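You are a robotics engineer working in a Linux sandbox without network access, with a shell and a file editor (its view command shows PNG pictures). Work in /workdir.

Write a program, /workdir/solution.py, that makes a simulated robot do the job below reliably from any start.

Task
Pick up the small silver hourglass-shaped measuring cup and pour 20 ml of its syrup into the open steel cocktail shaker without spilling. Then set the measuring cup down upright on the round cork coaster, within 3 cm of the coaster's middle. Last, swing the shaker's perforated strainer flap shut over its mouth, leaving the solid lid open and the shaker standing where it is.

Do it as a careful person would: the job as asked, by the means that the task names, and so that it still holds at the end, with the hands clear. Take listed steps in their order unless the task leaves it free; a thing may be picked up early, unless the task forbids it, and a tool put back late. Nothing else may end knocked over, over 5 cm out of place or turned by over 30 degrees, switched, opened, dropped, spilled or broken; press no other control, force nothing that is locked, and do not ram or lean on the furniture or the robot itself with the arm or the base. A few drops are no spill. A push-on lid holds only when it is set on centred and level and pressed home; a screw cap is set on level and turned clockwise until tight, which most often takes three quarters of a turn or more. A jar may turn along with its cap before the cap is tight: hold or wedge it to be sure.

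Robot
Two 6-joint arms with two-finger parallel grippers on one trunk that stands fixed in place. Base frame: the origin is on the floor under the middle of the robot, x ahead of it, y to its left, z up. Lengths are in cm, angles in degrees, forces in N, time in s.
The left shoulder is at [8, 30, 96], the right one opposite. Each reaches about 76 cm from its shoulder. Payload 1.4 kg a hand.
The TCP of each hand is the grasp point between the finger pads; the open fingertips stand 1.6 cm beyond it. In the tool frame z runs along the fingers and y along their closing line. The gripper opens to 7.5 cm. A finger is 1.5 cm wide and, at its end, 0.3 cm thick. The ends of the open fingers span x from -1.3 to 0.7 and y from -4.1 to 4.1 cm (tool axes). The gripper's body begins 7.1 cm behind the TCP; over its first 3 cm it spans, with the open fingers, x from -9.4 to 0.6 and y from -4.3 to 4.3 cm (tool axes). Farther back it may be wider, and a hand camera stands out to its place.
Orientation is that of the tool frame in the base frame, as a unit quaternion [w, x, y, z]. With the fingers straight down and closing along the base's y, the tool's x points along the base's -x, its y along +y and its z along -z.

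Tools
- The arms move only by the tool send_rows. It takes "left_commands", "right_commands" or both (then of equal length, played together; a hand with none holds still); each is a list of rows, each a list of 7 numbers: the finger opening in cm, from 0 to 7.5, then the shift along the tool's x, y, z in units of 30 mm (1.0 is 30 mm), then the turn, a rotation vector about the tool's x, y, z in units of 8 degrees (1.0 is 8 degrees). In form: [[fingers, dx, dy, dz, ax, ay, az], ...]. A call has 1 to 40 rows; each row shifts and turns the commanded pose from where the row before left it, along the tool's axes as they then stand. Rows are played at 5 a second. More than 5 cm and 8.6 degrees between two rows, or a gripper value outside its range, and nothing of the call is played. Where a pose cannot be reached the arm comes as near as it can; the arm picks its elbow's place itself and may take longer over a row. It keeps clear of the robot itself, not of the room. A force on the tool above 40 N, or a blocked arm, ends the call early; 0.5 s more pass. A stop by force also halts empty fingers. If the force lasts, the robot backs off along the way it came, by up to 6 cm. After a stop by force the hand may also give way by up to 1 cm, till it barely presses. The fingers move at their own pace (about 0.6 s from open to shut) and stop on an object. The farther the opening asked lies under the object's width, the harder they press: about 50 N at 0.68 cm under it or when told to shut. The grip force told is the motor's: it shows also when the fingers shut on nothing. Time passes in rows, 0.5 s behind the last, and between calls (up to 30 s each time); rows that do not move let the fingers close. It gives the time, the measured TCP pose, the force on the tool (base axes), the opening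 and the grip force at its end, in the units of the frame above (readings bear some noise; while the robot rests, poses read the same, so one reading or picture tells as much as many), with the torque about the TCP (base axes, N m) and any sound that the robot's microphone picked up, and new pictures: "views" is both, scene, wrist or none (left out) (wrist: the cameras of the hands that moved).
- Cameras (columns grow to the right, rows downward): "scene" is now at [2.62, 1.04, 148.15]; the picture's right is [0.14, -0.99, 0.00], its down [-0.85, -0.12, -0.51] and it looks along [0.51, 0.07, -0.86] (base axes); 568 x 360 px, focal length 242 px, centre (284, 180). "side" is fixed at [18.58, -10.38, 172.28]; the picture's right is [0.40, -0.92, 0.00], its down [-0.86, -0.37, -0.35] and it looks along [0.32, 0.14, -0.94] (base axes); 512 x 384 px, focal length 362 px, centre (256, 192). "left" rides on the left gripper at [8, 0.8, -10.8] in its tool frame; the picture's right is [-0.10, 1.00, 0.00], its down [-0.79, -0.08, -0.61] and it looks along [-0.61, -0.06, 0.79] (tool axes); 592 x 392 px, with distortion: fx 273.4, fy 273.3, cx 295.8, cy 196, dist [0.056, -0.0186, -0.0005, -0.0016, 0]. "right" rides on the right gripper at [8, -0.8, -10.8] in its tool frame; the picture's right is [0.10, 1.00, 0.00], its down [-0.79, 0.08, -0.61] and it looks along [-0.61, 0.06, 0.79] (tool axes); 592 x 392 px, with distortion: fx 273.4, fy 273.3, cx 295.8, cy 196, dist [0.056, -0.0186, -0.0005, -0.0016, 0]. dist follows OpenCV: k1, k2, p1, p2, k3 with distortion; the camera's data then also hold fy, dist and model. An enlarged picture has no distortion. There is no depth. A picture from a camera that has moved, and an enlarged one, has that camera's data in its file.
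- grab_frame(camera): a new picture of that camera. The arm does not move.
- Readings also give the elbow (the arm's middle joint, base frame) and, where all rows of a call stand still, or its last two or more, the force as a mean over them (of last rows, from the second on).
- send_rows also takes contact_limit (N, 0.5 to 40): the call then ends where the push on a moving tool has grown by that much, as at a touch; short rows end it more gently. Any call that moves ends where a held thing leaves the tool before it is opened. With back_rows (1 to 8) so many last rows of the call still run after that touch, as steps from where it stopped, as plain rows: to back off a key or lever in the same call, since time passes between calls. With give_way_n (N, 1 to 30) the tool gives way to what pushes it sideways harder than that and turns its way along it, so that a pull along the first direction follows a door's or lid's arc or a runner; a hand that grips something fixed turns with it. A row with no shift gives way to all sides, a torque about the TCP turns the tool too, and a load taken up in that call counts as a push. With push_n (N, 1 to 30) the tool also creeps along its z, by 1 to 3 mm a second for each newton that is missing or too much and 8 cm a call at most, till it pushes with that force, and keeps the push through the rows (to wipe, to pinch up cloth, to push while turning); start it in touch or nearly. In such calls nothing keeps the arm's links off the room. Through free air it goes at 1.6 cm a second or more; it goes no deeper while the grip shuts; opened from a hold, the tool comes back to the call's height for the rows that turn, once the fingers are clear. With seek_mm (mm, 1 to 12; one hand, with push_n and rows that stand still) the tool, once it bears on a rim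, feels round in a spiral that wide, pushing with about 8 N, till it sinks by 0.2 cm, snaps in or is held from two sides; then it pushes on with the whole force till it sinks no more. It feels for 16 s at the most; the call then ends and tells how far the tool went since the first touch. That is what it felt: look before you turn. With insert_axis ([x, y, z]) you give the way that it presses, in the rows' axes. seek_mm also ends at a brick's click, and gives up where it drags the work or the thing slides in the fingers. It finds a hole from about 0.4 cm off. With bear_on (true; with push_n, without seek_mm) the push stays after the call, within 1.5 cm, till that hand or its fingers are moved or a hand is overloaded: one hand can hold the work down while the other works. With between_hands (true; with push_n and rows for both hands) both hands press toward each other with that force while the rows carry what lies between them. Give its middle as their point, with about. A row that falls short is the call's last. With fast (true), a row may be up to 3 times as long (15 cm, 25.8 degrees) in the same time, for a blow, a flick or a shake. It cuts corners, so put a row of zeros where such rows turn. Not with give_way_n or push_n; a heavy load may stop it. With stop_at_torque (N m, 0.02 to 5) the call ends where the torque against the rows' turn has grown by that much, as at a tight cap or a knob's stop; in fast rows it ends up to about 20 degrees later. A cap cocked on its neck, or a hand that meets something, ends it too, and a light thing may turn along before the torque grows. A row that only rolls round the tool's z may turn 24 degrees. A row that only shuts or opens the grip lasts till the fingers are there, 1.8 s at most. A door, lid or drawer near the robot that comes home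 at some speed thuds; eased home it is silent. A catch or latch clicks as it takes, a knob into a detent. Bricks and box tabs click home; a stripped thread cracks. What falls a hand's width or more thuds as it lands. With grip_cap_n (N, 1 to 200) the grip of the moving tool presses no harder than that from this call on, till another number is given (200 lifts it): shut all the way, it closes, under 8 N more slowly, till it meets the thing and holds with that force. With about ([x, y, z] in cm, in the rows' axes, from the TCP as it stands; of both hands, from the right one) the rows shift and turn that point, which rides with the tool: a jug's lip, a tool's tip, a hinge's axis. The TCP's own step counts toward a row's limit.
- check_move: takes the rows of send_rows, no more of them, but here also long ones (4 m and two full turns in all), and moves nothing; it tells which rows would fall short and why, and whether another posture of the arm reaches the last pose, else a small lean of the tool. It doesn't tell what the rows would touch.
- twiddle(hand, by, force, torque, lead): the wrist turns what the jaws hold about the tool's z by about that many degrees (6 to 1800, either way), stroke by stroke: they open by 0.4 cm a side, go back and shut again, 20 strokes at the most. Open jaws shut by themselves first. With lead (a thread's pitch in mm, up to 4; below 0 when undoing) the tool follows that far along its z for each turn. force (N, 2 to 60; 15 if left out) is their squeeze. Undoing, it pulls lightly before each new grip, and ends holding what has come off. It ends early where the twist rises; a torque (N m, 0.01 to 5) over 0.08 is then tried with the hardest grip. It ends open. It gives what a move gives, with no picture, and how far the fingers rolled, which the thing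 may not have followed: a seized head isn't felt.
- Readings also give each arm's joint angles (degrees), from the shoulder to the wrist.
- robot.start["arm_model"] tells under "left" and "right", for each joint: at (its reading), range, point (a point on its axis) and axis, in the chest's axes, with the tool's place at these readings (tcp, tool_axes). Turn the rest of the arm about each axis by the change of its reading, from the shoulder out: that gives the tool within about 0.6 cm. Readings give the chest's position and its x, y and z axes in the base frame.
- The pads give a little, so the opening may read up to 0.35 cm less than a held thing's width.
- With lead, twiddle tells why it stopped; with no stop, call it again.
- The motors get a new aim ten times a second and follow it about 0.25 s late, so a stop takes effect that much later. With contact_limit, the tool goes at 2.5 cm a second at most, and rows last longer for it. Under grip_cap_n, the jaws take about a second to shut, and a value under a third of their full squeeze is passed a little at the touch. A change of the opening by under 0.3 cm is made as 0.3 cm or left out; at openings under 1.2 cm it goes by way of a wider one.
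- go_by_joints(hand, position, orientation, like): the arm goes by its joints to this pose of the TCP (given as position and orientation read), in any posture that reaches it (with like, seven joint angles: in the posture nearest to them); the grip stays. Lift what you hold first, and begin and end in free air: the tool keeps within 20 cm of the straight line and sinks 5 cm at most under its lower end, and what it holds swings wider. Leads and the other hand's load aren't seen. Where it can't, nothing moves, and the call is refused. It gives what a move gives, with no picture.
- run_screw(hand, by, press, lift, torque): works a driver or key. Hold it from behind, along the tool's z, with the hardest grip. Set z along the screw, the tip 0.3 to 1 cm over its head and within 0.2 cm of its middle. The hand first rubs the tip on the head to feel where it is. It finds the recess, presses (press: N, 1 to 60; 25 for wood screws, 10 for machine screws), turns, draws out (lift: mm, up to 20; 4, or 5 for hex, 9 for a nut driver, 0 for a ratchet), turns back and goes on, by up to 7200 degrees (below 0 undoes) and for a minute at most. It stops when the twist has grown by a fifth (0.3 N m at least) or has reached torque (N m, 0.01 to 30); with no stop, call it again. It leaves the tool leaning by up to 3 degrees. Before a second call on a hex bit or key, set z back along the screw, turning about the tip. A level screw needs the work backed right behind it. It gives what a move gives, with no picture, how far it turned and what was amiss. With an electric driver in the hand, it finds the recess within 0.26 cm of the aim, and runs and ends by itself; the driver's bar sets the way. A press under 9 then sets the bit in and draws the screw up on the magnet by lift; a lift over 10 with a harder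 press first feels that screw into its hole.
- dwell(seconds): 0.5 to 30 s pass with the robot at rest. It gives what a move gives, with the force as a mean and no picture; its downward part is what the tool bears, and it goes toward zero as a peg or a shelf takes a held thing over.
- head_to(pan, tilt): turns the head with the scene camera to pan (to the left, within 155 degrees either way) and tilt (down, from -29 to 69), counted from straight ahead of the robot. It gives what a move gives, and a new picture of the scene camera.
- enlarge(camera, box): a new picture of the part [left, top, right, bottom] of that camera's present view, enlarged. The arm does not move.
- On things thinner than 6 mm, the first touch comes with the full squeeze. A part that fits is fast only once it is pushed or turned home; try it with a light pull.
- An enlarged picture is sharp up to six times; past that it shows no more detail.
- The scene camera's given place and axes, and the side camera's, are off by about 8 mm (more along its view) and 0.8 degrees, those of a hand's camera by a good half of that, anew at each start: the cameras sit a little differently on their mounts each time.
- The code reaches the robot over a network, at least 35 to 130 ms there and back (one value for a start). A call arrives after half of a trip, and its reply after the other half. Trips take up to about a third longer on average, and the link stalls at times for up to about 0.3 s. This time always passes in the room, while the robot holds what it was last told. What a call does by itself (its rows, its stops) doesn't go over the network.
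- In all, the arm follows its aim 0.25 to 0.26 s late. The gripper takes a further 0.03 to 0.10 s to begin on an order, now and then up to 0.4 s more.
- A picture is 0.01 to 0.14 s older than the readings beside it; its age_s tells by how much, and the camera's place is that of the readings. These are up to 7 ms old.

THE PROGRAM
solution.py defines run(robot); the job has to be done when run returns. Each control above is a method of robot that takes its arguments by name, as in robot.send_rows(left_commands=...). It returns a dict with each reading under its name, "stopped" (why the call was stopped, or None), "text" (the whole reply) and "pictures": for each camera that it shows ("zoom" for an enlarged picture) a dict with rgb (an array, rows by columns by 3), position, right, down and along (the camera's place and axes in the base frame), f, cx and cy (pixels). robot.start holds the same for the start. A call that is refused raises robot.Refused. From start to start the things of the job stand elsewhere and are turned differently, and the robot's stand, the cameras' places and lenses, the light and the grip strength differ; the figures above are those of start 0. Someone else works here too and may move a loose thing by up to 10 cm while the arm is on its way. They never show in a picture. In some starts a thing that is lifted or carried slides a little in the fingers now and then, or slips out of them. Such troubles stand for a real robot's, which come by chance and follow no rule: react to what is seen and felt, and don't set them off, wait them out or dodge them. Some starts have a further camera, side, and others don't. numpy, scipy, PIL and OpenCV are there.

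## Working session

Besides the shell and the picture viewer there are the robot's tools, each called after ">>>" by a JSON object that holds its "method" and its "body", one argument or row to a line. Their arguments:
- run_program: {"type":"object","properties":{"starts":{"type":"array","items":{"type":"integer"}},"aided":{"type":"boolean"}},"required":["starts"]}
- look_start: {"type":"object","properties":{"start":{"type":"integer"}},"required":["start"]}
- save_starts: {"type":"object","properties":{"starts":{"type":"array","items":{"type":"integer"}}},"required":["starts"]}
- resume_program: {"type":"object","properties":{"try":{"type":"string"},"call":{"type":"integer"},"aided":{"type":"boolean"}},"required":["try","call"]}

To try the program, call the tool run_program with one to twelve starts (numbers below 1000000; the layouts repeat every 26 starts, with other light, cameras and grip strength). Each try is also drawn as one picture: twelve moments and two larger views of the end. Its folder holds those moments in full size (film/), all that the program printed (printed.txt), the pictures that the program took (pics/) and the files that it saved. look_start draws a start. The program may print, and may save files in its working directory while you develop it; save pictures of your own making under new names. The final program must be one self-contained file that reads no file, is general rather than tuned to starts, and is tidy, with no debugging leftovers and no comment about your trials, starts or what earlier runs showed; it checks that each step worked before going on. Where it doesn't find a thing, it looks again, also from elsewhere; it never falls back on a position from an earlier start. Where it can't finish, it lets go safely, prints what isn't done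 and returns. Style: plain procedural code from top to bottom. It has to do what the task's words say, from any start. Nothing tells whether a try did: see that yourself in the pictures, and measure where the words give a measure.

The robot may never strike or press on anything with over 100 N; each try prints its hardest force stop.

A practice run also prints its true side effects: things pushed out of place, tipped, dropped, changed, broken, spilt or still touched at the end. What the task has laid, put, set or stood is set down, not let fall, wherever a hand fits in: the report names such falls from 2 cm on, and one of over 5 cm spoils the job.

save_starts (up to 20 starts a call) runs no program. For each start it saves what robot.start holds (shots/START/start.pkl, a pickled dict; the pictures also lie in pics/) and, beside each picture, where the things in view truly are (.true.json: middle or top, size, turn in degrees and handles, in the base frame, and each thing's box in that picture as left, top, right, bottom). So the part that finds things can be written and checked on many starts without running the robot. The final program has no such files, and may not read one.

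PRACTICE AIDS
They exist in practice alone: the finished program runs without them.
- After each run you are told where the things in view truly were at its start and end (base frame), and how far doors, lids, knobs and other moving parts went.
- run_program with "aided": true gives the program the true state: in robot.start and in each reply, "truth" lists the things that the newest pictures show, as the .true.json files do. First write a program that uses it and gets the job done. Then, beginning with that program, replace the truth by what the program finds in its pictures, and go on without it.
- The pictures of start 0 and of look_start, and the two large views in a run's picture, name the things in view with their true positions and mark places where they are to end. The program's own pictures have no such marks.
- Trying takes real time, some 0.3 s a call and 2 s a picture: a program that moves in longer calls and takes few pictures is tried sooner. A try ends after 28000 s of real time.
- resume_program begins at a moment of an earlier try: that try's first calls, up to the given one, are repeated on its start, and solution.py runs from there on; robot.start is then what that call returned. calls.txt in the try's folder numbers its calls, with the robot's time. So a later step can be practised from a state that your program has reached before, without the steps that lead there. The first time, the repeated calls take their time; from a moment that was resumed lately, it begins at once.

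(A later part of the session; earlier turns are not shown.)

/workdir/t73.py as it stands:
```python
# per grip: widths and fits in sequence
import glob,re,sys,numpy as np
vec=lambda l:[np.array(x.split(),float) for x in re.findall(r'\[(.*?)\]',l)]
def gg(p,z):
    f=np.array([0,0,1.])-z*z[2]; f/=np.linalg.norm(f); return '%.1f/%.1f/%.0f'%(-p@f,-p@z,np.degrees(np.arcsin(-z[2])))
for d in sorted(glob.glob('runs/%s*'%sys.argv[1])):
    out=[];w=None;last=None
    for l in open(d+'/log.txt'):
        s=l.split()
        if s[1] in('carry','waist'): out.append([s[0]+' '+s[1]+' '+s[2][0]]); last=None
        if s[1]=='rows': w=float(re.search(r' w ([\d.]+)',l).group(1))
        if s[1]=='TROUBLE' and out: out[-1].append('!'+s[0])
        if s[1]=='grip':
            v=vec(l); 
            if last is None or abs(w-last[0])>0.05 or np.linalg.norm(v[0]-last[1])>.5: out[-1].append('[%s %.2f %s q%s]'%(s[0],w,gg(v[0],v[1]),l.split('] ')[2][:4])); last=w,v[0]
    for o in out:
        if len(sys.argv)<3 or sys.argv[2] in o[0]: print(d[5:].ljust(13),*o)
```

>>> {"method": "run_program", "body": {
  "starts": [8,34,60,86,112,138,164,190,216,242,4454,18],
  "aided": true
}}

```text
start 8: the program ran to its end; ended at 396 s after 254 calls; force stops 0; side effects: none; picture: runs/035_start8/film.png
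truly, at the start (base frame, cm): jigger middle [35.1, 5.2, 76.4], turned -62.0 degrees; left cocktail shaker middle [70.6, 6.9, 79.9], turned 1.0 degrees; coaster middle [56.3, -13.7, 72.3], turned 112.0 degrees; left cocktail shaker strainer middle [74.3, 8.5, 92.5], turned to 102.0 degrees (shut 0.0, open 104.0); glasswasher start button middle [50.9, -29.7, 64.1], slid to -0.0 (shut 0.0, open 0.2); shot glass middle [64.6, 29.3, 75.0], turned 45.0 degrees; glasswasher program dial middle [31.9, -12.0, 64.7], turned to 0.0 degrees (shut 0.0, open 240.0); left cocktail shaker lid middle [66.1, 8.9, 91.9], turned to 102.1 degrees (shut 0.0, open 104.0)
truly, at the end (base frame, cm): jigger middle [35.9, 2.1, 76.4], turned -62.0 degrees; left cocktail shaker middle [70.6, 6.9, 79.9], turned 1.0 degrees; coaster middle [56.3, -13.7, 72.3], turned 112.0 degrees; left cocktail shaker strainer middle [74.3, 8.5, 92.5], turned to 102.0 degrees (shut 0.0, open 104.0); glasswasher power button middle [25.4, -4.3, 64.1], slid to -0.0 (shut 0.0, open 0.2); glasswasher program dial middle [31.9, -12.0, 64.7], turned to 0.0 degrees (shut 0.0, open 240.0); left cocktail shaker lid middle [66.1, 8.9, 91.9], turned to 102.1 degrees (shut 0.0, open 104.0); glasswasher start button middle [50.9, -29.7, 64.1], slid to -0.0 (shut 0.0, open 0.2); glasswasher door middle [41.5, -15.1, 40.2], turned to -0.0 degrees (shut 0.0, open 88.0); shot glass middle [64.6, 29.3, 75.0], turned 45.0 degrees
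truly, parts that move: left cocktail shaker strainer turns from 0 (shut) to 104 (open) degrees: 102 at the start, 102 to 102 on the way, 102 at the end; glasswasher start button slides from 0 (shut) to 2 (open) mm: -0 at the start, -0 to -0 on the way, -0 at the end; glasswasher program dial turns from 0 (shut) to 240 (open) degrees: 0 at the start, 0 to 0 on the way, 0 at the end; left cocktail shaker lid turns from 0 (shut) to 104 (open) degrees: 102.1 at the start, 102.1 to 102.1 on the way, 102.1 at the end; glasswasher door turns from 0 (shut) to 88 (open) degrees: -0 at the start, -0 to -0 on the way, -0 at the end; glasswasher power button slides from 0 (shut) to 2 (open) mm: -0 at the start, -0 to -0 on the way, -0 at the end
real 1703 s

start 34: the program ran to its end; ended at 114 s after 84 calls; force stops 0; side effects: jigger is still touched; picture: runs/035_start34/film.png
truly, at the start (base frame, cm): jigger middle [35.1, 5.2, 76.4], turned -62.0 degrees; left cocktail shaker middle [70.6, 6.9, 79.9], turned 1.0 degrees; coaster middle [56.3, -13.7, 72.3], turned 112.0 degrees; left cocktail shaker strainer middle [74.3, 8.5, 92.5], turned to 102.0 degrees (shut 0.0, open 104.0); glasswasher start button middle [50.9, -29.7, 64.1], slid to -0.0 (shut 0.0, open 0.2); shot glass middle [64.6, 29.3, 75.0], turned 45.0 degrees; glasswasher program dial middle [31.9, -12.0, 64.7], turned to 0.0 degrees (shut 0.0, open 240.0); left cocktail shaker lid middle [66.1, 8.9, 91.9], turned to 102.1 degrees (shut 0.0, open 104.0); glasswasher power button middle [25.4, -4.3, 64.1], slid to -0.0 (shut 0.0, open 0.2)
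truly, at the end (base frame, cm): jigger middle [35.4, 3.3, 81.1], turned -46.0 degrees; left cocktail shaker middle [70.6, 6.9, 79.9], turned 1.0 degrees; coaster middle [56.3, -13.7, 72.3], turned 112.0 degrees; left cocktail shaker strainer middle [74.3, 8.5, 92.5], turned to 102.0 degrees (shut 0.0, open 104.0); glasswasher power button middle [25.4, -4.3, 64.1], slid to -0.0 (shut 0.0, open 0.2); glasswasher program dial middle [31.9, -12.0, 64.7], turned to 0.0 degrees (shut 0.0, open 240.0); left cocktail shaker lid middle [66.1, 8.9, 91.9], turned to 102.1 degrees (shut 0.0, open 104.0); glasswasher start button middle [50.9, -29.7, 64.1], slid to -0.0 (shut 0.0, open 0.2); shot glass middle [64.6, 29.3, 75.0], turned 45.0 degrees
truly, parts that move: left cocktail shaker strainer turns from 0 (shut) to 104 (open) degrees: 102 at the start, 102 to 102 on the way, 102 at the end; glasswasher start button slides from 0 (shut) to 2 (open) mm: -0 at the start, -0 to -0 on the way, -0 at the end; glasswasher program dial turns from 0 (shut) to 240 (open) degrees: 0 at the start, 0 to 0 on the way, 0 at the end; left cocktail shaker lid turns from 0 (shut) to 104 (open) degrees: 102.1 at the start, 102.1 to 102.1 on the way, 102.1 at the end; glasswasher power button slides from 0 (shut) to 2 (open) mm: -0 at the start, -0 to -0 on the way, -0 at the end; glasswasher door turns from 0 (shut) to 88 (open) degrees: -0 at the start, -0 to -0 on the way, -0 at the end
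2 the left arm didn't get through: stopped in row 5 (left hand): the held thing left the tool; the commanded pose is now the measured one
real 636 s

start 60: the program ran to its end; ended at 411 s after 253 calls; force stops 0; side effects: none; picture: runs/035_start60/film.png
truly, at the start (base frame, cm): jigger middle [35.1, 5.2, 76.4], turned -62.0 degrees; left cocktail shaker middle [70.6, 6.9, 79.9], turned 1.0 degrees; coaster middle [56.3, -13.7, 72.3], turned 112.0 degrees; left cocktail shaker strainer middle [74.3, 8.5, 92.5], turned to 102.0 degrees (shut 0.0, open 104.0); glasswasher start button middle [50.9, -29.7, 64.1], slid to -0.0 (shut 0.0, open 0.2); shot glass middle [64.6, 29.3, 75.0], turned 45.0 degrees; glasswasher program dial middle [31.9, -12.0, 64.7], turned to 0.0 degrees (shut 0.0, open 240.0); left cocktail shaker lid middle [66.1, 8.9, 91.9], turned to 102.1 degrees (shut 0.0, open 104.0)
truly, at the end (base frame, cm): jigger middle [35.7, 3.4, 76.4], turned -64.0 degrees; left cocktail shaker middle [70.6, 6.9, 79.9], turned 1.0 degrees; coaster middle [56.3, -13.7, 72.3], turned 112.0 degrees; left cocktail shaker strainer middle [74.3, 8.5, 92.5], turned to 102.0 degrees (shut 0.0, open 104.0); glasswasher power button middle [25.4, -4.3, 64.1], slid to -0.0 (shut 0.0, open 0.2); glasswasher program dial middle [31.9, -12.0, 64.7], turned to 0.0 degrees (shut 0.0, open 240.0); left cocktail shaker lid middle [66.1, 8.9, 91.9], turned to 102.1 degrees (shut 0.0, open 104.0); glasswasher start button middle [50.9, -29.7, 64.1], slid to -0.0 (shut 0.0, open 0.2); glasswasher door middle [41.5, -15.1, 40.2], turned to -0.0 degrees (shut 0.0, open 88.0); shot glass middle [64.6, 29.3, 75.0], turned 45.0 degrees
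truly, parts that move: left cocktail shaker strainer turns from 0 (shut) to 104 (open) degrees: 102 at the start, 102 to 102 on the way, 102 at the end; glasswasher start button slides from 0 (shut) to 2 (open) mm: -0 at the start, -0 to -0 on the way, -0 at the end; glasswasher program dial turns from 0 (shut) to 240 (open) degrees: 0 at the start, 0 to 0 on the way, 0 at the end; left cocktail shaker lid turns from 0 (shut) to 104 (open) degrees: 102.1 at the start, 102.1 to 102.1 on the way, 102.1 at the end; glasswasher door turns from 0 (shut) to 88 (open) degrees: -0 at the start, -0 to -0 on the way, -0 at the end; glasswasher power button slides from 0 (shut) to 2 (open) mm: -0 at the start, -0 to -0 on the way, -0 at the end
real 1740 s

start 86: the program ran to its end; ended at 405 s after 262 calls; force stops 0; side effects: none; picture: runs/035_start86/film.png
truly, at the start (base frame, cm): jigger middle [35.1, 5.2, 76.4], turned -62.0 degrees; left cocktail shaker middle [70.6, 6.9, 79.9], turned 1.0 degrees; coaster middle [56.3, -13.7, 72.3], turned 112.0 degrees; left cocktail shaker strainer middle [74.3, 8.5, 92.5], turned to 102.0 degrees (shut 0.0, open 104.0); glasswasher start button middle [50.9, -29.7, 64.1], slid to -0.0 (shut 0.0, open 0.2); shot glass middle [64.6, 29.3, 75.0], turned 45.0 degrees; glasswasher program dial middle [31.9, -12.0, 64.7], turned to 0.0 degrees (shut 0.0, open 240.0); left cocktail shaker lid middle [66.1, 8.9, 91.9], turned to 102.1 degrees (shut 0.0, open 104.0)
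truly, at the end (base frame, cm): jigger middle [36.4, 2.9, 76.4], turned -62.0 degrees; left cocktail shaker middle [70.6, 6.9, 79.9], turned 1.0 degrees; coaster middle [56.3, -13.7, 72.3], turned 112.0 degrees; left cocktail shaker strainer middle [74.3, 8.5, 92.5], turned to 102.0 degrees (shut 0.0, open 104.0); glasswasher power button middle [25.4, -4.3, 64.1], slid to -0.0 (shut 0.0, open 0.2); glasswasher program dial middle [31.9, -12.0, 64.7], turned to 0.0 degrees (shut 0.0, open 240.0); left cocktail shaker lid middle [66.1, 8.9, 91.9], turned to 102.1 degrees (shut 0.0, open 104.0); glasswasher start button middle [50.9, -29.7, 64.1], slid to -0.0 (shut 0.0, open 0.2); glasswasher door middle [41.5, -15.1, 40.2], turned to -0.0 degrees (shut 0.0, open 88.0); shot glass middle [64.6, 29.3, 75.0], turned 45.0 degrees
truly, parts that move: left cocktail shaker strainer turns from 0 (shut) to 104 (open) degrees: 102 at the start, 102 to 102 on the way, 102 at the end; glasswasher start button slides from 0 (shut) to 2 (open) mm: -0 at the start, -0 to -0 on the way, -0 at the end; glasswasher program dial turns from 0 (shut) to 240 (open) degrees: 0 at the start, 0 to 0 on the way, 0 at the end; left cocktail shaker lid turns from 0 (shut) to 104 (open) degrees: 102.1 at the start, 102.1 to 102.1 on the way, 102.1 at the end; glasswasher door turns from 0 (shut) to 88 (open) degrees: -0 at the start, -0 to -0 on the way, -0 at the end; glasswasher power button slides from 0 (shut) to 2 (open) mm: -0 at the start, -0 to -0 on the way, -0 at the end
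real 1453 s

start 112: the program ran to its end; ended at 410 s after 266 calls; force stops 0; side effects: none; picture: runs/035_start112/film.png
truly, at the start (base frame, cm): jigger middle [35.1, 5.2, 76.4], turned -62.0 degrees; left cocktail shaker middle [70.6, 6.9, 79.9], turned 1.0 degrees; coaster middle [56.3, -13.7, 72.3], turned 112.0 degrees; left cocktail shaker strainer middle [74.3, 8.5, 92.5], turned to 102.0 degrees (shut 0.0, open 104.0); glasswasher start button middle [50.9, -29.7, 64.1], slid to -0.0 (shut 0.0, open 0.2); shot glass middle [64.6, 29.3, 75.0], turned 45.0 degrees; glasswasher program dial middle [31.9, -12.0, 64.7], turned to 0.0 degrees (shut 0.0, open 240.0); left cocktail shaker lid middle [66.1, 8.9, 91.9], turned to 102.1 degrees (shut 0.0, open 104.0)
truly, at the end (base frame, cm): jigger middle [36.4, 1.8, 76.4], turned -61.0 degrees; left cocktail shaker middle [70.6, 6.9, 79.9], turned 1.0 degrees; coaster middle [56.3, -13.7, 72.3], turned 112.0 degrees; left cocktail shaker strainer middle [74.3, 8.5, 92.5], turned to 102.0 degrees (shut 0.0, open 104.0); glasswasher power button middle [25.4, -4.3, 64.1], slid to -0.0 (shut 0.0, open 0.2); glasswasher program dial middle [31.9, -12.0, 64.7], turned to 0.0 degrees (shut 0.0, open 240.0); left cocktail shaker lid middle [66.1, 8.9, 91.9], turned to 102.1 degrees (shut 0.0, open 104.0); glasswasher start button middle [50.9, -29.7, 64.1], slid to -0.0 (shut 0.0, open 0.2); glasswasher door middle [41.5, -15.1, 40.2], turned to -0.0 degrees (shut 0.0, open 88.0); shot glass middle [64.6, 29.3, 75.0], turned 45.0 degrees
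truly, parts that move: left cocktail shaker strainer turns from 0 (shut) to 104 (open) degrees: 102 at the start, 102 to 102 on the way, 102 at the end; glasswasher start button slides from 0 (shut) to 2 (open) mm: -0 at the start, -0 to -0 on the way, -0 at the end; glasswasher program dial turns from 0 (shut) to 240 (open) degrees: 0 at the start, 0 to 0 on the way, 0 at the end; left cocktail shaker lid turns from 0 (shut) to 104 (open) degrees: 102.1 at the start, 102.1 to 102.1 on the way, 102.1 at the end; glasswasher power button slides from 0 (shut) to 2 (open) mm: -0 at the start, -0 to -0 on the way, -0 at the end; glasswasher door turns from 0 (shut) to 88 (open) degrees: -0 at the start, -0 to -0 on the way, -0 at the end
real 1916 s

start 138: the program ran to its end; ended at 87 s after 63 calls; force stops 0; side effects: spilled 4 ml or g; jigger is still touched; something was spilt; picture: runs/035_start138/film.png
truly, at the start (base frame, cm): jigger middle [35.1, 5.2, 76.4], turned -62.0 degrees; left cocktail shaker middle [70.6, 6.9, 79.9], turned 1.0 degrees; coaster middle [56.3, -13.7, 72.3], turned 112.0 degrees; left cocktail shaker strainer middle [74.3, 8.5, 92.5], turned to 102.0 degrees (shut 0.0, open 104.0); glasswasher start button middle [50.9, -29.7, 64.1], slid to -0.0 (shut 0.0, open 0.2); shot glass middle [64.6, 29.3, 75.0], turned 45.0 degrees; glasswasher program dial middle [31.9, -12.0, 64.7], turned to 0.0 degrees (shut 0.0, open 240.0); left cocktail shaker lid middle [66.1, 8.9, 91.9], turned to 102.1 degrees (shut 0.0, open 104.0)
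truly, at the end (base frame, cm): jigger middle [37.5, 11.1, 88.1], turned -73.0 degrees; left cocktail shaker middle [70.6, 6.9, 79.9], turned 1.0 degrees; coaster middle [56.3, -13.7, 72.3], turned 112.0 degrees; left cocktail shaker strainer middle [74.3, 8.5, 92.5], turned to 102.0 degrees (shut 0.0, open 104.0); left cocktail shaker lid middle [66.1, 8.9, 91.9], turned to 102.1 degrees (shut 0.0, open 104.0); glasswasher power button middle [25.4, -4.3, 64.1], slid to -0.0 (shut 0.0, open 0.2); glasswasher program dial middle [31.9, -12.0, 64.7], turned to 0.0 degrees (shut 0.0, open 240.0); shot glass middle [64.6, 29.3, 75.0], turned 45.0 degrees; glasswasher start button middle [50.9, -29.7, 64.1], slid to -0.0 (shut 0.0, open 0.2)
truly, parts that move: left cocktail shaker strainer turns from 0 (shut) to 104 (open) degrees: 102 at the start, 102 to 102 on the way, 102 at the end; glasswasher start button slides from 0 (shut) to 2 (open) mm: -0 at the start, -0 to -0 on the way, -0 at the end; glasswasher program dial turns from 0 (shut) to 240 (open) degrees: 0 at the start, 0 to 0 on the way, 0 at the end; left cocktail shaker lid turns from 0 (shut) to 104 (open) degrees: 102.1 at the start, 102.1 to 102.1 on the way, 102.1 at the end; glasswasher door turns from 0 (shut) to 88 (open) degrees: -0 at the start, -0 to -0 on the way, -0 at the end; glasswasher power button slides from 0 (shut) to 2 (open) mm: -0 at the start, -0 to -0 on the way, -0 at the end
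1 the left arm didn't get through: stopped in row 11 (left hand): the held thing left the tool; the commanded pose is now the measured one
real 505 s

start 164: the program ran to its end; ended at 411 s after 266 calls; force stops 0; side effects: none; picture: runs/035_start164/film.png
truly, at the start (base frame, cm): jigger middle [35.1, 5.2, 76.4], turned -62.0 degrees; left cocktail shaker middle [70.6, 6.9, 79.9], turned 1.0 degrees; coaster middle [56.3, -13.7, 72.3], turned 112.0 degrees; left cocktail shaker strainer middle [74.3, 8.5, 92.5], turned to 102.0 degrees (shut 0.0, open 104.0); glasswasher start button middle [50.9, -29.7, 64.1], slid to -0.0 (shut 0.0, open 0.2); shot glass middle [64.6, 29.3, 75.0], turned 45.0 degrees; glasswasher program dial middle [31.9, -12.0, 64.7], turned to 0.0 degrees (shut 0.0, open 240.0); left cocktail shaker lid middle [66.1, 8.9, 91.9], turned to 102.1 degrees (shut 0.0, open 104.0)
truly, at the end (base frame, cm): jigger middle [36.2, 3.7, 76.4], turned -62.0 degrees; left cocktail shaker middle [70.6, 6.9, 79.9], turned 1.0 degrees; coaster middle [56.3, -13.7, 72.3], turned 112.0 degrees; left cocktail shaker strainer middle [74.3, 8.5, 92.5], turned to 102.0 degrees (shut 0.0, open 104.0); glasswasher power button middle [25.4, -4.3, 64.1], slid to -0.0 (shut 0.0, open 0.2); glasswasher program dial middle [31.9, -12.0, 64.7], turned to 0.0 degrees (shut 0.0, open 240.0); left cocktail shaker lid middle [66.1, 8.9, 91.9], turned to 102.1 degrees (shut 0.0, open 104.0); glasswasher start button middle [50.9, -29.7, 64.1], slid to -0.0 (shut 0.0, open 0.2); glasswasher door middle [41.5, -15.1, 40.2], turned to -0.0 degrees (shut 0.0, open 88.0); shot glass middle [64.6, 29.3, 75.0], turned 45.0 degrees
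truly, parts that move: left cocktail shaker strainer turns from 0 (shut) to 104 (open) degrees: 102 at the start, 102 to 102 on the way, 102 at the end; glasswasher start button slides from 0 (shut) to 2 (open) mm: -0 at the start, -0 to -0 on the way, -0 at the end; glasswasher program dial turns from 0 (shut) to 240 (open) degrees: 0 at the start, 0 to 0 on the way, 0 at the end; left cocktail shaker lid turns from 0 (shut) to 104 (open) degrees: 102.1 at the start, 102.1 to 102.1 on the way, 102.1 at the end; glasswasher door turns from 0 (shut) to 88 (open) degrees: -0 at the start, -0 to -0 on the way, -0 at the end; glasswasher power button slides from 0 (shut) to 2 (open) mm: -0 at the start, -0 to -0 on the way, -0 at the end
real 1992 s

start 190: the program ran to its end; ended at 405 s after 250 calls; force stops 0; side effects: none; picture: runs/035_start190/film.png
truly, at the start (base frame, cm): jigger middle [35.1, 5.2, 76.4], turned -62.0 degrees; left cocktail shaker middle [70.6, 6.9, 79.9], turned 1.0 degrees; coaster middle [56.3, -13.7, 72.3], turned 112.0 degrees; left cocktail shaker strainer middle [74.3, 8.5, 92.5], turned to 102.0 degrees (shut 0.0, open 104.0); glasswasher start button middle [50.9, -29.7, 64.1], slid to -0.0 (shut 0.0, open 0.2); shot glass middle [64.6, 29.3, 75.0], turned 45.0 degrees; glasswasher program dial middle [31.9, -12.0, 64.7], turned to 0.0 degrees (shut 0.0, open 240.0); left cocktail shaker lid middle [66.1, 8.9, 91.9], turned to 102.1 degrees (shut 0.0, open 104.0)
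truly, at the end (base frame, cm): jigger middle [35.6, 2.2, 76.4], turned -62.0 degrees; left cocktail shaker middle [70.6, 6.9, 79.9], turned 1.0 degrees; coaster middle [56.3, -13.7, 72.3], turned 112.0 degrees; left cocktail shaker strainer middle [74.3, 8.5, 92.5], turned to 102.0 degrees (shut 0.0, open 104.0); glasswasher power button middle [25.4, -4.3, 64.1], slid to -0.0 (shut 0.0, open 0.2); glasswasher program dial middle [31.9, -12.0, 64.7], turned to 0.0 degrees (shut 0.0, open 240.0); left cocktail shaker lid middle [66.1, 8.9, 91.9], turned to 102.1 degrees (shut 0.0, open 104.0); glasswasher start button middle [50.9, -29.7, 64.1], slid to -0.0 (shut 0.0, open 0.2); glasswasher door middle [41.5, -15.1, 40.2], turned to -0.0 degrees (shut 0.0, open 88.0); shot glass middle [64.6, 29.3, 75.0], turned 45.0 degrees
truly, parts that move: left cocktail shaker strainer turns from 0 (shut) to 104 (open) degrees: 102 at the start, 102 to 102 on the way, 102 at the end; glasswasher start button slides from 0 (shut) to 2 (open) mm: -0 at the start, -0 to -0 on the way, -0 at the end; glasswasher program dial turns from 0 (shut) to 240 (open) degrees: 0 at the start, 0 to 0 on the way, 0 at the end; left cocktail shaker lid turns from 0 (shut) to 104 (open) degrees: 102.1 at the start, 102.1 to 102.1 on the way, 102.1 at the end; glasswasher door turns from 0 (shut) to 88 (open) degrees: -0 at the start, -0 to -0 on the way, -0 at the end; glasswasher power button slides from 0 (shut) to 2 (open) mm: -0 at the start, -0 to -0 on the way, -0 at the end
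real 1937 s

start 216: the program ran to its end; ended at 397 s after 255 calls; force stops 0; side effects: none; picture: runs/035_start216/film.png
truly, at the start (base frame, cm): jigger middle [35.1, 5.2, 76.4], turned -62.0 degrees; left cocktail shaker middle [70.6, 6.9, 79.9], turned 1.0 degrees; coaster middle [56.3, -13.7, 72.3], turned 112.0 degrees; left cocktail shaker strainer middle [74.3, 8.5, 92.5], turned to 102.0 degrees (shut 0.0, open 104.0); glasswasher start button middle [50.9, -29.7, 64.1], slid to -0.0 (shut 0.0, open 0.2); shot glass middle [64.6, 29.3, 75.0], turned 45.0 degrees; glasswasher program dial middle [31.9, -12.0, 64.7], turned to 0.0 degrees (shut 0.0, open 240.0); left cocktail shaker lid middle [66.1, 8.9, 91.9], turned to 102.1 degrees (shut 0.0, open 104.0)
truly, at the end (base frame, cm): jigger middle [35.3, 4.0, 76.4], turned -64.0 degrees; left cocktail shaker middle [70.6, 6.9, 79.9], turned 1.0 degrees; coaster middle [56.3, -13.7, 72.3], turned 112.0 degrees; left cocktail shaker strainer middle [74.3, 8.5, 92.5], turned to 102.0 degrees (shut 0.0, open 104.0); glasswasher power button middle [25.4, -4.3, 64.1], slid to -0.0 (shut 0.0, open 0.2); glasswasher program dial middle [31.9, -12.0, 64.7], turned to 0.0 degrees (shut 0.0, open 240.0); left cocktail shaker lid middle [66.1, 8.9, 91.9], turned to 102.1 degrees (shut 0.0, open 104.0); glasswasher start button middle [50.9, -29.7, 64.1], slid to -0.0 (shut 0.0, open 0.2); shot glass middle [64.6, 29.3, 75.0], turned 45.0 degrees; glasswasher door middle [41.5, -15.1, 40.2], turned to -0.0 degrees (shut 0.0, open 88.0)
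truly, parts that move: left cocktail shaker strainer turns from 0 (shut) to 104 (open) degrees: 102 at the start, 102 to 102 on the way, 102 at the end; glasswasher start button slides from 0 (shut) to 2 (open) mm: -0 at the start, -0 to -0 on the way, -0 at the end; glasswasher program dial turns from 0 (shut) to 240 (open) degrees: 0 at the start, 0 to 0 on the way, 0 at the end; left cocktail shaker lid turns from 0 (shut) to 104 (open) degrees: 102.1 at the start, 102.1 to 102.1 on the way, 102.1 at the end; glasswasher door turns from 0 (shut) to 88 (open) degrees: -0 at the start, -0 to -0 on the way, -0 at the end; glasswasher power button slides from 0 (shut) to 2 (open) mm: -0 at the start, -0 to -0 on the way, -0 at the end
real 1522 s

start 242: the program ran to its end; ended at 138 s after 97 calls; force stops 0; side effects: jigger is still touched; picture: runs/035_start242/film.png
truly, at the start (base frame, cm): jigger middle [35.1, 5.2, 76.4], turned -62.0 degrees; left cocktail shaker middle [70.6, 6.9, 79.9], turned 1.0 degrees; coaster middle [56.3, -13.7, 72.3], turned 112.0 degrees; left cocktail shaker strainer middle [74.3, 8.5, 92.5], turned to 102.0 degrees (shut 0.0, open 104.0); glasswasher start button middle [50.9, -29.7, 64.1], slid to -0.0 (shut 0.0, open 0.2); shot glass middle [64.6, 29.3, 75.0], turned 45.0 degrees; glasswasher program dial middle [31.9, -12.0, 64.7], turned to 0.0 degrees (shut 0.0, open 240.0); left cocktail shaker lid middle [66.1, 8.9, 91.9], turned to 102.1 degrees (shut 0.0, open 104.0)
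truly, at the end (base frame, cm): jigger middle [35.7, 3.7, 76.4], turned -61.0 degrees; left cocktail shaker middle [70.6, 6.9, 79.9], turned 1.0 degrees; coaster middle [56.3, -13.7, 72.3], turned 112.0 degrees; left cocktail shaker strainer middle [74.3, 8.5, 92.5], turned to 102.0 degrees (shut 0.0, open 104.0); glasswasher power button middle [25.4, -4.3, 64.1], slid to -0.0 (shut 0.0, open 0.2); glasswasher program dial middle [31.9, -12.0, 64.7], turned to 0.0 degrees (shut 0.0, open 240.0); left cocktail shaker lid middle [66.1, 8.9, 91.9], turned to 102.1 degrees (shut 0.0, open 104.0); glasswasher start button middle [50.9, -29.7, 64.1], slid to -0.0 (shut 0.0, open 0.2); glasswasher door middle [41.5, -15.1, 40.2], turned to -0.0 degrees (shut 0.0, open 88.0); shot glass middle [64.6, 29.3, 75.0], turned 45.0 degrees
truly, parts that move: left cocktail shaker strainer turns from 0 (shut) to 104 (open) degrees: 102 at the start, 102 to 102 on the way, 102 at the end; glasswasher start button slides from 0 (shut) to 2 (open) mm: -0 at the start, -0 to -0 on the way, -0 at the end; glasswasher program dial turns from 0 (shut) to 240 (open) degrees: 0 at the start, 0 to 0 on the way, 0 at the end; left cocktail shaker lid turns from 0 (shut) to 104 (open) degrees: 102.1 at the start, 102.1 to 102.1 on the way, 102.1 at the end; glasswasher door turns from 0 (shut) to 88 (open) degrees: -0 at the start, -0 to -0 on the way, -0 at the end; glasswasher power button slides from 0 (shut) to 2 (open) mm: -0 at the start, -0 to -0 on the way, -0 at the end
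2 the left arm didn't get through: stopped in row 2 (left hand): the held thing left the tool; the commanded pose is now the measured one
real 588 s

start 4454: the program ran to its end; ended at 399 s after 258 calls; force stops 0; side effects: jigger tipped; spilled 7 ml or g; jigger is still touched; something was spilt; picture: runs/035_start4454/film.png
truly, at the start (base frame, cm): jigger middle [35.1, 5.2, 76.4], turned -62.0 degrees; left cocktail shaker middle [70.6, 6.9, 79.9], turned 1.0 degrees; coaster middle [56.3, -13.7, 72.3], turned 112.0 degrees; left cocktail shaker strainer middle [74.3, 8.5, 92.5], turned to 102.0 degrees (shut 0.0, open 104.0); glasswasher start button middle [50.9, -29.7, 64.1], slid to -0.0 (shut 0.0, open 0.2); shot glass middle [64.6, 29.3, 75.0], turned 45.0 degrees; glasswasher program dial middle [31.9, -12.0, 64.7], turned to 0.0 degrees (shut 0.0, open 240.0); left cocktail shaker lid middle [66.1, 8.9, 91.9], turned to 102.1 degrees (shut 0.0, open 104.0)
truly, at the end (base frame, cm): jigger middle [38.0, 11.5, 89.0], turned -79.0 degrees; left cocktail shaker middle [70.6, 6.9, 79.9], turned 1.0 degrees; coaster middle [56.3, -13.7, 72.3], turned 112.0 degrees; left cocktail shaker strainer middle [74.3, 8.5, 92.5], turned to 102.0 degrees (shut 0.0, open 104.0); left cocktail shaker lid middle [66.1, 8.9, 91.9], turned to 102.1 degrees (shut 0.0, open 104.0); glasswasher power button middle [25.4, -4.3, 64.1], slid to -0.0 (shut 0.0, open 0.2); shot glass middle [64.6, 29.3, 75.0], turned 45.0 degrees; glasswasher program dial middle [31.9, -12.0, 64.7], turned to 0.0 degrees (shut 0.0, open 240.0); glasswasher start button middle [50.9, -29.7, 64.1], slid to -0.0 (shut 0.0, open 0.2)
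truly, parts that move: left cocktail shaker strainer turns from 0 (shut) to 104 (open) degrees: 102 at the start, 102 to 102 on the way, 102 at the end; glasswasher start button slides from 0 (shut) to 2 (open) mm: -0 at the start, -0 to -0 on the way, -0 at the end; glasswasher program dial turns from 0 (shut) to 240 (open) degrees: 0 at the start, 0 to 0 on the way, 0 at the end; left cocktail shaker lid turns from 0 (shut) to 104 (open) degrees: 102.1 at the start, 102.1 to 102.1 on the way, 102.1 at the end; glasswasher door turns from 0 (shut) to 88 (open) degrees: -0 at the start, -0 to -0 on the way, -0 at the end; glasswasher power button slides from 0 (shut) to 2 (open) mm: -0 at the start, -0 to -0 on the way, -0 at the end
9 the cup has shifted in the fingers and doesn't show
real 1744 s

start 18: the program ran to its end; ended at 327 s after 205 calls; force stops 0; side effects: none; picture: runs/035_start18/film.png
truly, at the start (base frame, cm): jigger middle [27.9, 3.5, 76.4], turned 124.0 degrees; left cocktail shaker middle [46.5, -4.7, 79.9], turned -112.0 degrees; coaster middle [57.4, -17.0, 72.3], turned -79.0 degrees; left cocktail shaker strainer middle [46.5, -8.7, 92.5], turned to 102.0 degrees (shut 0.0, open 104.0); shot glass middle [47.5, 19.2, 75.0], turned 45.0 degrees; glasswasher start button middle [47.4, -26.2, 64.1], slid to -0.0 (shut 0.0, open 0.2); left cocktail shaker lid middle [50.1, -1.3, 91.9], turned to 102.1 degrees (shut 0.0, open 104.0); glasswasher program dial middle [28.3, -8.4, 64.7], turned to 0.0 degrees (shut 0.0, open 240.0)
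truly, at the end (base frame, cm): jigger middle [28.8, 3.3, 76.4], turned 111.0 degrees; left cocktail shaker middle [46.5, -4.7, 79.9], turned -112.0 degrees; coaster middle [57.4, -17.0, 72.3], turned -79.0 degrees; left cocktail shaker strainer middle [46.5, -8.7, 92.5], turned to 102.0 degrees (shut 0.0, open 104.0); glasswasher program dial middle [28.3, -8.4, 64.7], turned to 0.0 degrees (shut 0.0, open 240.0); shot glass middle [47.5, 19.2, 75.0], turned 45.0 degrees; left cocktail shaker lid middle [50.1, -1.3, 91.9], turned to 102.1 degrees (shut 0.0, open 104.0); glasswasher start button middle [47.4, -26.2, 64.1], slid to -0.0 (shut 0.0, open 0.2); glasswasher door middle [38.0, -11.5, 40.2], turned to -0.0 degrees (shut 0.0, open 88.0)
truly, parts that move: left cocktail shaker strainer turns from 0 (shut) to 104 (open) degrees: 102 at the start, 102 to 102 on the way, 102 at the end; glasswasher start button slides from 0 (shut) to 2 (open) mm: -0 at the start, -0 to -0 on the way, -0 at the end; left cocktail shaker lid turns from 0 (shut) to 104 (open) degrees: 102.1 at the start, 102.1 to 102.1 on the way, 102.1 at the end; glasswasher program dial turns from 0 (shut) to 240 (open) degrees: 0 at the start, 0 to 0 on the way, 0 at the end; glasswasher power button slides from 0 (shut) to 2 (open) mm: -0 at the start, -0 to -0 on the way, -0 at the end; glasswasher door turns from 0 (shut) to 88 (open) degrees: -0 at the start, -0 to -0 on the way, -0 at the end
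7 the left arm didn't get through: stopped in row 2 (left hand): the held thing left the tool; the commanded pose is now the measured one
real 1636 s
```

```bash
cd /workdir
cat > t74.py <<'EOF'
import glob,re,sys,numpy as np,collections
vec=lambda l:[np.array(x.split(),float) for x in re.findall(r'\[(.*?)\]',l)]
def gg(p,z):
    f=np.array([0,0,1.])-z*z[2]; f/=np.linalg.norm(f); return -p@f,-p@z,np.degrees(np.arcsin(-z[2]))
T=collections.defaultdict(list)
for d in sorted(glob.glob('runs/%s*'%sys.argv[1])):
    cur=None
    for l in open(d+'/log.txt'):
        s=l.split()
        if s[1]=='waist': cur=dict(run=d[14:],t=s[0],w=[],g=[],ff=[],lost='',tilt=[]); T[' '.join(s[3:])].append(cur)
        if cur is None: continue
        if s[1]=='rows':
            w=float(re.search(r' w ([\d.]+)',l).group(1))
            if w<7 and (not cur['w'] or len(cur['g'])<3): cur['w'].append(w); cur['ff'].append(float(re.search(r' ff ([-\d.]+)',l).group(1)))
        if s[1]=='true' and cur['w'] and len(cur['g'])<3: cur['tilt'].append(s[-1])
        if s[1]=='grip': v=vec(l); cur['g'].append(gg(v[0],v[1]))
        if s[1]=='TROUBLE': cur['lost']='LOST'
for k,v in sorted(T.items()):
    print('==',k,len(v))
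    for c in v:
        quiet=max(c['w'])-min(c['w'])<.06 and not c['lost'] and min(c['ff'])>.7*max(c['ff'])
        if quiet: print('   .',c['run'],c['w'][0],end='')
    print()
    for c in v:
        quiet=max(c['w'])-min(c['w'])<.06 and not c['lost'] and min(c['ff'])>.7*max(c['ff'])
        if not quiet: print('  ',c['run'],c['t'],'w',*c['w'],'ff',*[round(x) for x in c['ff']],'|',*['%.1f/%.1f/%.0f'%g for g in c['g']],'tilt',*c['tilt'],c['lost'])
EOF
python3 t74.py 035
```

```text
== 0.20 2.50 20 25 19
   . 112 2.71   . 18 2.82   . 190 2.67   . 216 2.81   . 216 2.7   . 60 2.92   . 60 2.81   . 86 2.64   . 86 2.64
   112 338 w 2.71 2.71 2.71 2.71 2.6 ff 24 24 24 24 24 | 0.4/2.4/19 0.4/2.4/19 0.4/2.6/14 tilt 1 2 5 
   138 36 w 2.76 2.27 2.24 2.23 2.22 ff 24 22 25 24 24 | -0.6/3.1/2 -0.5/3.2/-2 -0.5/3.2/-3 tilt 19 22 24 
   164 150 w 2.94 2.94 2.42 2.42 2.42 ff 25 25 24 24 24 | 0.4/2.7/19 -0.7/3.0/12 -0.6/3.0/12 tilt 1 8 7 
   164 342 w 2.69 2.69 2.59 2.59 2.34 ff 21 21 24 23 22 | 0.4/2.5/19 0.1/3.1/12 -0.3/3.0/1 tilt 1 9 20 
   190 334 w 2.71 2.71 2.65 2.65 2.65 ff 24 24 25 25 24 | 0.4/2.6/19 0.4/2.7/16 0.5/2.6/16 tilt 1 4 3 
   34 30 w 2.75 2.75 2.75 2.75 2.55 ff 25 24 24 24 24 | 0.1/2.4/26 -0.0/2.3/25 -0.1/2.6/11 tilt 1 2 10 
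   4454 185 w 2.7 2.7 2.7 2.68 2.61 ff 24 24 24 24 25 | 0.4/2.6/20 0.3/2.6/19 0.4/2.7/16 tilt 2 3 4 
   4454 386 w 2.68 2.68 2.13 2.13 ff 23 24 24 25 | 0.1/2.5/20 0.3/2.2/24 tilt 1 40 LOST
   8 141 w 2.69 2.58 2.31 2.31 2.3 ff 24 23 22 22 22 | 0.3/2.6/17 -0.7/3.2/10 -0.5/3.2/8 tilt 3 9 11 
   8 323 w 2.75 2.74 2.75 2.74 2.61 ff 24 23 24 24 25 | 0.3/2.6/17 0.4/2.6/16 0.5/2.5/15 tilt 2 3 4 
== 0.50 2.20 20 10 19
   . 112 3.07   . 112 2.94   . 164 3.01   . 164 2.9   . 18 3.09   . 190 2.88   . 216 2.89   . 216 2.89   . 60 2.99   . 8 2.94   . 8 3.0   . 86 3.0   . 86 2.92
   18 295 w 2.92 2.92 2.07 2.07 2.01 ff 14 14 11 12 5 | 0.5/2.3/21 -1.8/3.7/9 -1.7/3.8/10 tilt 1 14 12 LOST
   190 68 w 2.92 2.92 2.94 2.94 2.55 ff 10 11 10 10 9 | 0.7/2.2/20 -0.9/4.4/17 -1.5/4.7/6 tilt 1 5 15 
   242 106 w 3.1 3.1 3.1 3.1 3.1 ff 10 11 10 10 10 | 0.8/2.4/16 1.0/2.5/17 1.2/2.5/17 tilt 2 2 1 LOST
   4454 107 w 2.92 2.92 2.98 2.98 2.77 ff 14 14 10 10 6 | 0.7/2.5/19 0.3/3.3/24 0.2/3.4/17 tilt 2 6 7 
   4454 301 w 2.97 2.95 3.04 3.03 2.83 ff 13 14 8 7 11 | 0.7/2.3/20 0.4/3.4/23 -0.1/3.7/11 tilt 2 8 8 
   60 146 w 2.92 2.92 2.56 2.56 2.56 ff 11 10 9 8 9 | 0.5/2.2/20 -1.1/3.7/14 -1.1/3.7/13 tilt 1 11 10 
== 0.50 2.20 20 25 20
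   . 112 2.98   . 112 2.98   . 164 2.9   . 18 2.92   . 190 2.99   . 190 2.88   . 216 3.04   . 216 2.89   . 242 2.95   . 4454 2.91   . 60 2.95   . 60 2.88   . 8 3.01   . 8 2.98   . 86 3.0   . 86 2.96
   164 30 w 3.01 3.01 2.83 2.83 2.83 ff 23 22 24 24 22 | 0.5/2.2/20 -1.3/3.7/7 -0.8/4.1/17 tilt 1 9 8 
   18 69 w 2.75 2.75 2.65 2.65 2.55 ff 21 21 23 22 22 | 0.1/2.2/19 -0.2/2.5/16 0.4/2.7/12 tilt 1 5 9 
   34 106 w 2.9 2.9 2.38 ff 25 24 25 | 0.3/2.3/20 tilt 1 LOST
   4454 263 w 2.79 2.77 2.77 2.77 2.62 ff 24 24 24 25 25 | 0.7/2.3/20 0.7/2.3/18 0.6/2.6/13 tilt 3 4 6 
== 0.50 2.20 20 60 17
   . 112 2.88   . 112 2.98   . 164 2.94   . 164 2.9   . 18 2.96   . 190 2.92   . 216 2.85   . 216 2.77   . 4454 2.91   . 4454 3.19   . 60 2.92   . 60 2.84   . 8 2.94   . 86 2.96   . 86 3.0
   190 298 w 2.88 2.88 2.3 2.3 2.3 ff 51 51 48 48 48 | 0.8/2.4/19 -0.3/3.1/5 -0.3/3.2/5 tilt 1 16 15 
   8 290 w 2.83 2.82 2.82 2.77 2.49 ff 51 52 51 52 50 | 0.6/2.2/19 0.7/2.2/18 0.9/2.5/6 tilt 2 3 15 
== 0.80 2.45 20 25 21
   . 164 3.22   . 164 3.25   . 18 3.33   . 18 3.26   . 190 3.2   . 190 3.2   . 216 3.23   . 216 3.27   . 242 3.17   . 34 3.4   . 4454 3.01   . 4454 2.95   . 60 3.31   . 60 3.17   . 8 3.19   . 8 3.19   . 86 3.24   . 86 2.68
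   112 185 w 3.34 3.32 2.62 2.62 2.62 ff 25 24 23 23 23 | 1.1/2.7/19 0.5/3.0/9 0.5/3.0/9 tilt 1 11 10 
   112 376 w 3.25 3.23 3.23 3.23 3.19 ff 24 24 24 24 21 | 1.1/2.7/17 1.2/2.7/17 0.9/2.6/18 tilt 2 3 1 
   138 77 w 3.02 3.02 2.11 ff 23 24 25 | 0.9/2.5/19 tilt 1 LOST
```

```bash
cd /workdir; cat > t75.py <<'EOF'
import glob,re,sys,numpy as np,collections
for d in sorted(glob.glob('runs/%s*'%sys.argv[1])):
    C=[l.split() for l in open(d+'/calls.txt') if l[0].isdigit()]
    dur=[float(c[1])-float(p[1]) for p,c in zip([[0,0]]+C,C) if c[3]=='send_rows']
    rows=[l for l in open(d+'/log.txt') if l.split()[1] in('rows','waist')]
    k=0; out=[]
    for l in rows:
        s=l.split()
        if s[1]=='waist': out.append([' '.join(s[3:])+' @'+s[0]]); continue
        w=float(re.search(r' w ([\d.]+)',l).group(1)); ex=dur[k]-.2*int(s[3])-.5; k+=1
        if w<7 and out and len(out[-1])<9: out[-1].append('%s:%.1f(%.2f)'%(s[3],ex,w))
    if d.endswith(tuple(sys.argv[2:])):
        for o in out: print(d[14:],*o)
EOF
python3 t75.py 035 t164 t4454 t86
```

```text
164 0.50 2.20 20 25 @30 8:1.9(3.01) 6:0.1(3.01) 15:0.6(2.83) 11:0.1(2.83) 24:3.3(2.83) 10:3.6(2.83) 2:0.1(2.83) 2:0.0(2.83)
164 0.50 2.20 20 10 @74 8:3.0(3.01) 6:0.1(3.01) 15:0.6(2.97) 11:0.1(2.97) 24:0.6(2.97) 12:0.6(2.97) 2:-0.0(2.97) 2:0.1(2.97)
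164 0.50 2.20 20 60 @113 8:0.5(2.94) 6:0.1(2.94) 15:0.6(2.90) 11:0.0(2.90) 24:0.5(2.90) 12:0.5(2.90) 2:0.0(2.90) 2:0.1(2.90)
164 0.20 2.50 20 25 @150 8:2.0(2.94) 6:0.1(2.94) 15:0.5(2.42) 11:0.1(2.42) 24:0.4(2.42) 11:0.5(2.34) 2:0.0(2.34) 2:0.1(2.34)
164 0.80 2.45 20 25 @187 8:1.9(3.22) 6:0.1(3.22) 15:0.6(3.18) 11:0.1(3.18) 24:0.5(3.18) 12:0.3(3.18) 2:0.1(3.18) 2:0.1(3.18)
164 0.50 2.20 20 25 @226 8:1.9(2.90) 6:0.1(2.90) 15:0.5(2.90) 11:0.0(2.90) 24:0.4(2.90) 12:0.4(2.90) 2:0.1(2.90) 2:0.0(2.90)
164 0.50 2.20 20 10 @266 8:3.2(2.90) 6:-0.0(2.90) 15:0.4(2.90) 11:-0.0(2.90) 24:0.4(2.90) 12:0.5(2.90) 2:0.1(2.90) 2:0.0(2.90)
164 0.50 2.20 20 60 @304 8:0.5(2.90) 6:0.1(2.90) 15:0.4(2.90) 11:0.1(2.90) 24:0.5(2.90) 12:0.5(2.90) 2:0.1(2.90) 2:-0.0(2.90)
164 0.20 2.50 20 25 @342 8:2.0(2.69) 6:0.1(2.69) 15:0.6(2.59) 11:-0.0(2.59) 24:0.4(2.34) 11:0.4(2.34) 2:0.1(2.34) 2:0.0(2.34)
164 0.80 2.45 20 25 @378 8:1.8(3.25) 6:0.1(3.25) 15:0.4(3.22) 11:0.1(3.22) 24:0.6(3.22) 12:0.6(3.22) 2:0.0(3.22) 2:0.1(3.22)
4454 0.80 2.45 20 25 @30 8:1.9(3.01) 6:0.1(3.01) 15:0.6(3.00) 11:0.1(3.00) 24:0.6(2.98) 12:0.6(2.98) 2:-0.0(2.98) 2:0.1(2.98)
4454 0.50 2.20 20 25 @69 8:1.9(2.91) 6:0.0(2.91) 15:0.6(2.91) 11:0.1(2.91) 24:0.7(2.88) 12:0.6(2.88) 2:0.1(2.88) 2:-0.0(2.88)
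4454 0.50 2.20 20 10 @107 8:3.3(2.92) 6:0.1(2.92) 15:0.7(2.98) 11:0.0(2.98) 24:0.5(2.77) 11:0.5(2.77) 2:0.1(2.77) 2:0.1(2.77)
4454 0.50 2.20 20 60 @149 8:0.5(2.91) 6:0.0(2.91) 15:0.5(2.90) 11:0.1(2.90) 24:0.5(2.88) 12:0.6(2.88) 2:0.0(2.88) 2:0.1(2.86)
4454 0.20 2.50 20 25 @185 8:2.1(2.70) 6:0.1(2.70) 15:0.5(2.70) 11:0.1(2.68) 24:1.0(2.61) 12:0.5(2.59) 2:0.1(2.59) 2:0.1(2.59)
4454 0.80 2.45 20 25 @225 8:1.8(2.95) 6:0.1(2.95) 15:0.5(2.95) 11:0.1(2.94) 24:0.6(2.94) 12:0.5(2.92) 3:0.0(2.92) 2:0.6(2.92)
4454 0.50 2.20 20 25 @263 8:2.0(2.79) 6:0.1(2.77) 15:0.6(2.77) 11:-0.0(2.77) 24:0.5(2.62) 11:0.4(2.62) 2:0.1(2.62) 2:0.1(2.62)
4454 0.50 2.20 20 10 @301 8:3.3(2.97) 6:-0.0(2.95) 15:0.4(3.04) 11:0.1(3.03) 24:0.4(2.83) 11:2.3(2.83) 2:0.0(2.83) 2:0.1(2.83)
4454 0.50 2.20 20 60 @348 8:0.5(3.19) 6:0.1(3.18) 15:0.5(3.17) 11:0.1(3.17) 24:0.4(3.15) 12:0.4(3.13) 2:0.1(3.13) 2:0.1(3.13)
4454 0.20 2.50 20 25 @386 8:2.3(2.68) 6:-0.0(2.68) 15:0.5(2.13) 11:0.1(2.13)
86 0.50 2.20 20 60 @31 8:0.3(2.96) 6:0.1(2.96) 15:0.6(2.96) 11:0.1(2.96) 24:0.7(2.92) 12:0.6(2.92) 2:0.1(2.92) 2:-0.0(2.92)
86 0.20 2.50 20 25 @66 8:2.2(2.64) 6:0.1(2.64) 15:0.5(2.64) 11:0.1(2.64) 24:0.5(2.60) 12:0.5(2.60) 2:0.1(2.60) 2:-0.0(2.60)
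86 0.80 2.45 20 25 @103 8:1.8(3.24) 6:0.1(3.24) 15:0.5(3.24) 11:0.1(3.24) 24:0.5(3.24) 12:0.5(3.20) 2:0.1(3.20) 2:0.0(3.20)
86 0.50 2.20 20 25 @141 8:1.9(3.00) 6:0.1(3.00) 15:0.6(2.96) 11:0.1(2.96) 24:0.6(2.96) 12:0.6(2.96) 2:0.1(2.96) 2:0.0(2.96)
86 0.50 2.20 20 10 @180 8:3.4(3.00) 6:0.1(3.00) 15:0.8(3.00) 11:0.0(3.00) 24:0.6(3.00) 12:0.6(2.96) 2:0.0(2.96) 2:0.1(2.96)
86 0.50 2.20 20 60 @220 8:0.5(3.00) 6:0.0(3.00) 15:0.6(2.96) 11:0.0(2.96) 24:0.5(2.96) 12:0.6(2.92) 2:0.0(2.92) 2:0.1(2.92)
86 0.20 2.50 20 25 @257 8:2.0(2.64) 6:0.1(2.64) 15:0.5(2.64) 11:0.1(2.64) 24:0.5(2.64) 12:0.5(2.64) 3:0.0(2.64) 2:0.1(2.64)
86 0.80 2.45 20 25 @294 8:1.7(2.68) 6:-0.0(2.64) 15:0.4(2.64) 11:0.1(2.64) 24:0.5(2.64) 12:0.5(2.64) 2:-0.0(2.64) 2:0.1(2.64)
86 0.50 2.20 20 25 @331 8:1.9(2.96) 6:0.0(2.96) 15:0.5(2.96) 11:-0.0(2.96) 24:0.4(2.92) 12:0.5(2.92) 2:-0.0(2.92) 2:0.1(2.92)
86 0.50 2.20 20 10 @370 8:3.1(2.92) 6:-0.0(2.92) 15:0.4(2.92) 11:0.1(2.92) 24:0.5(2.92) 12:0.4(2.92) 2:0.1(2.92) 2:-0.0(2.92)
```

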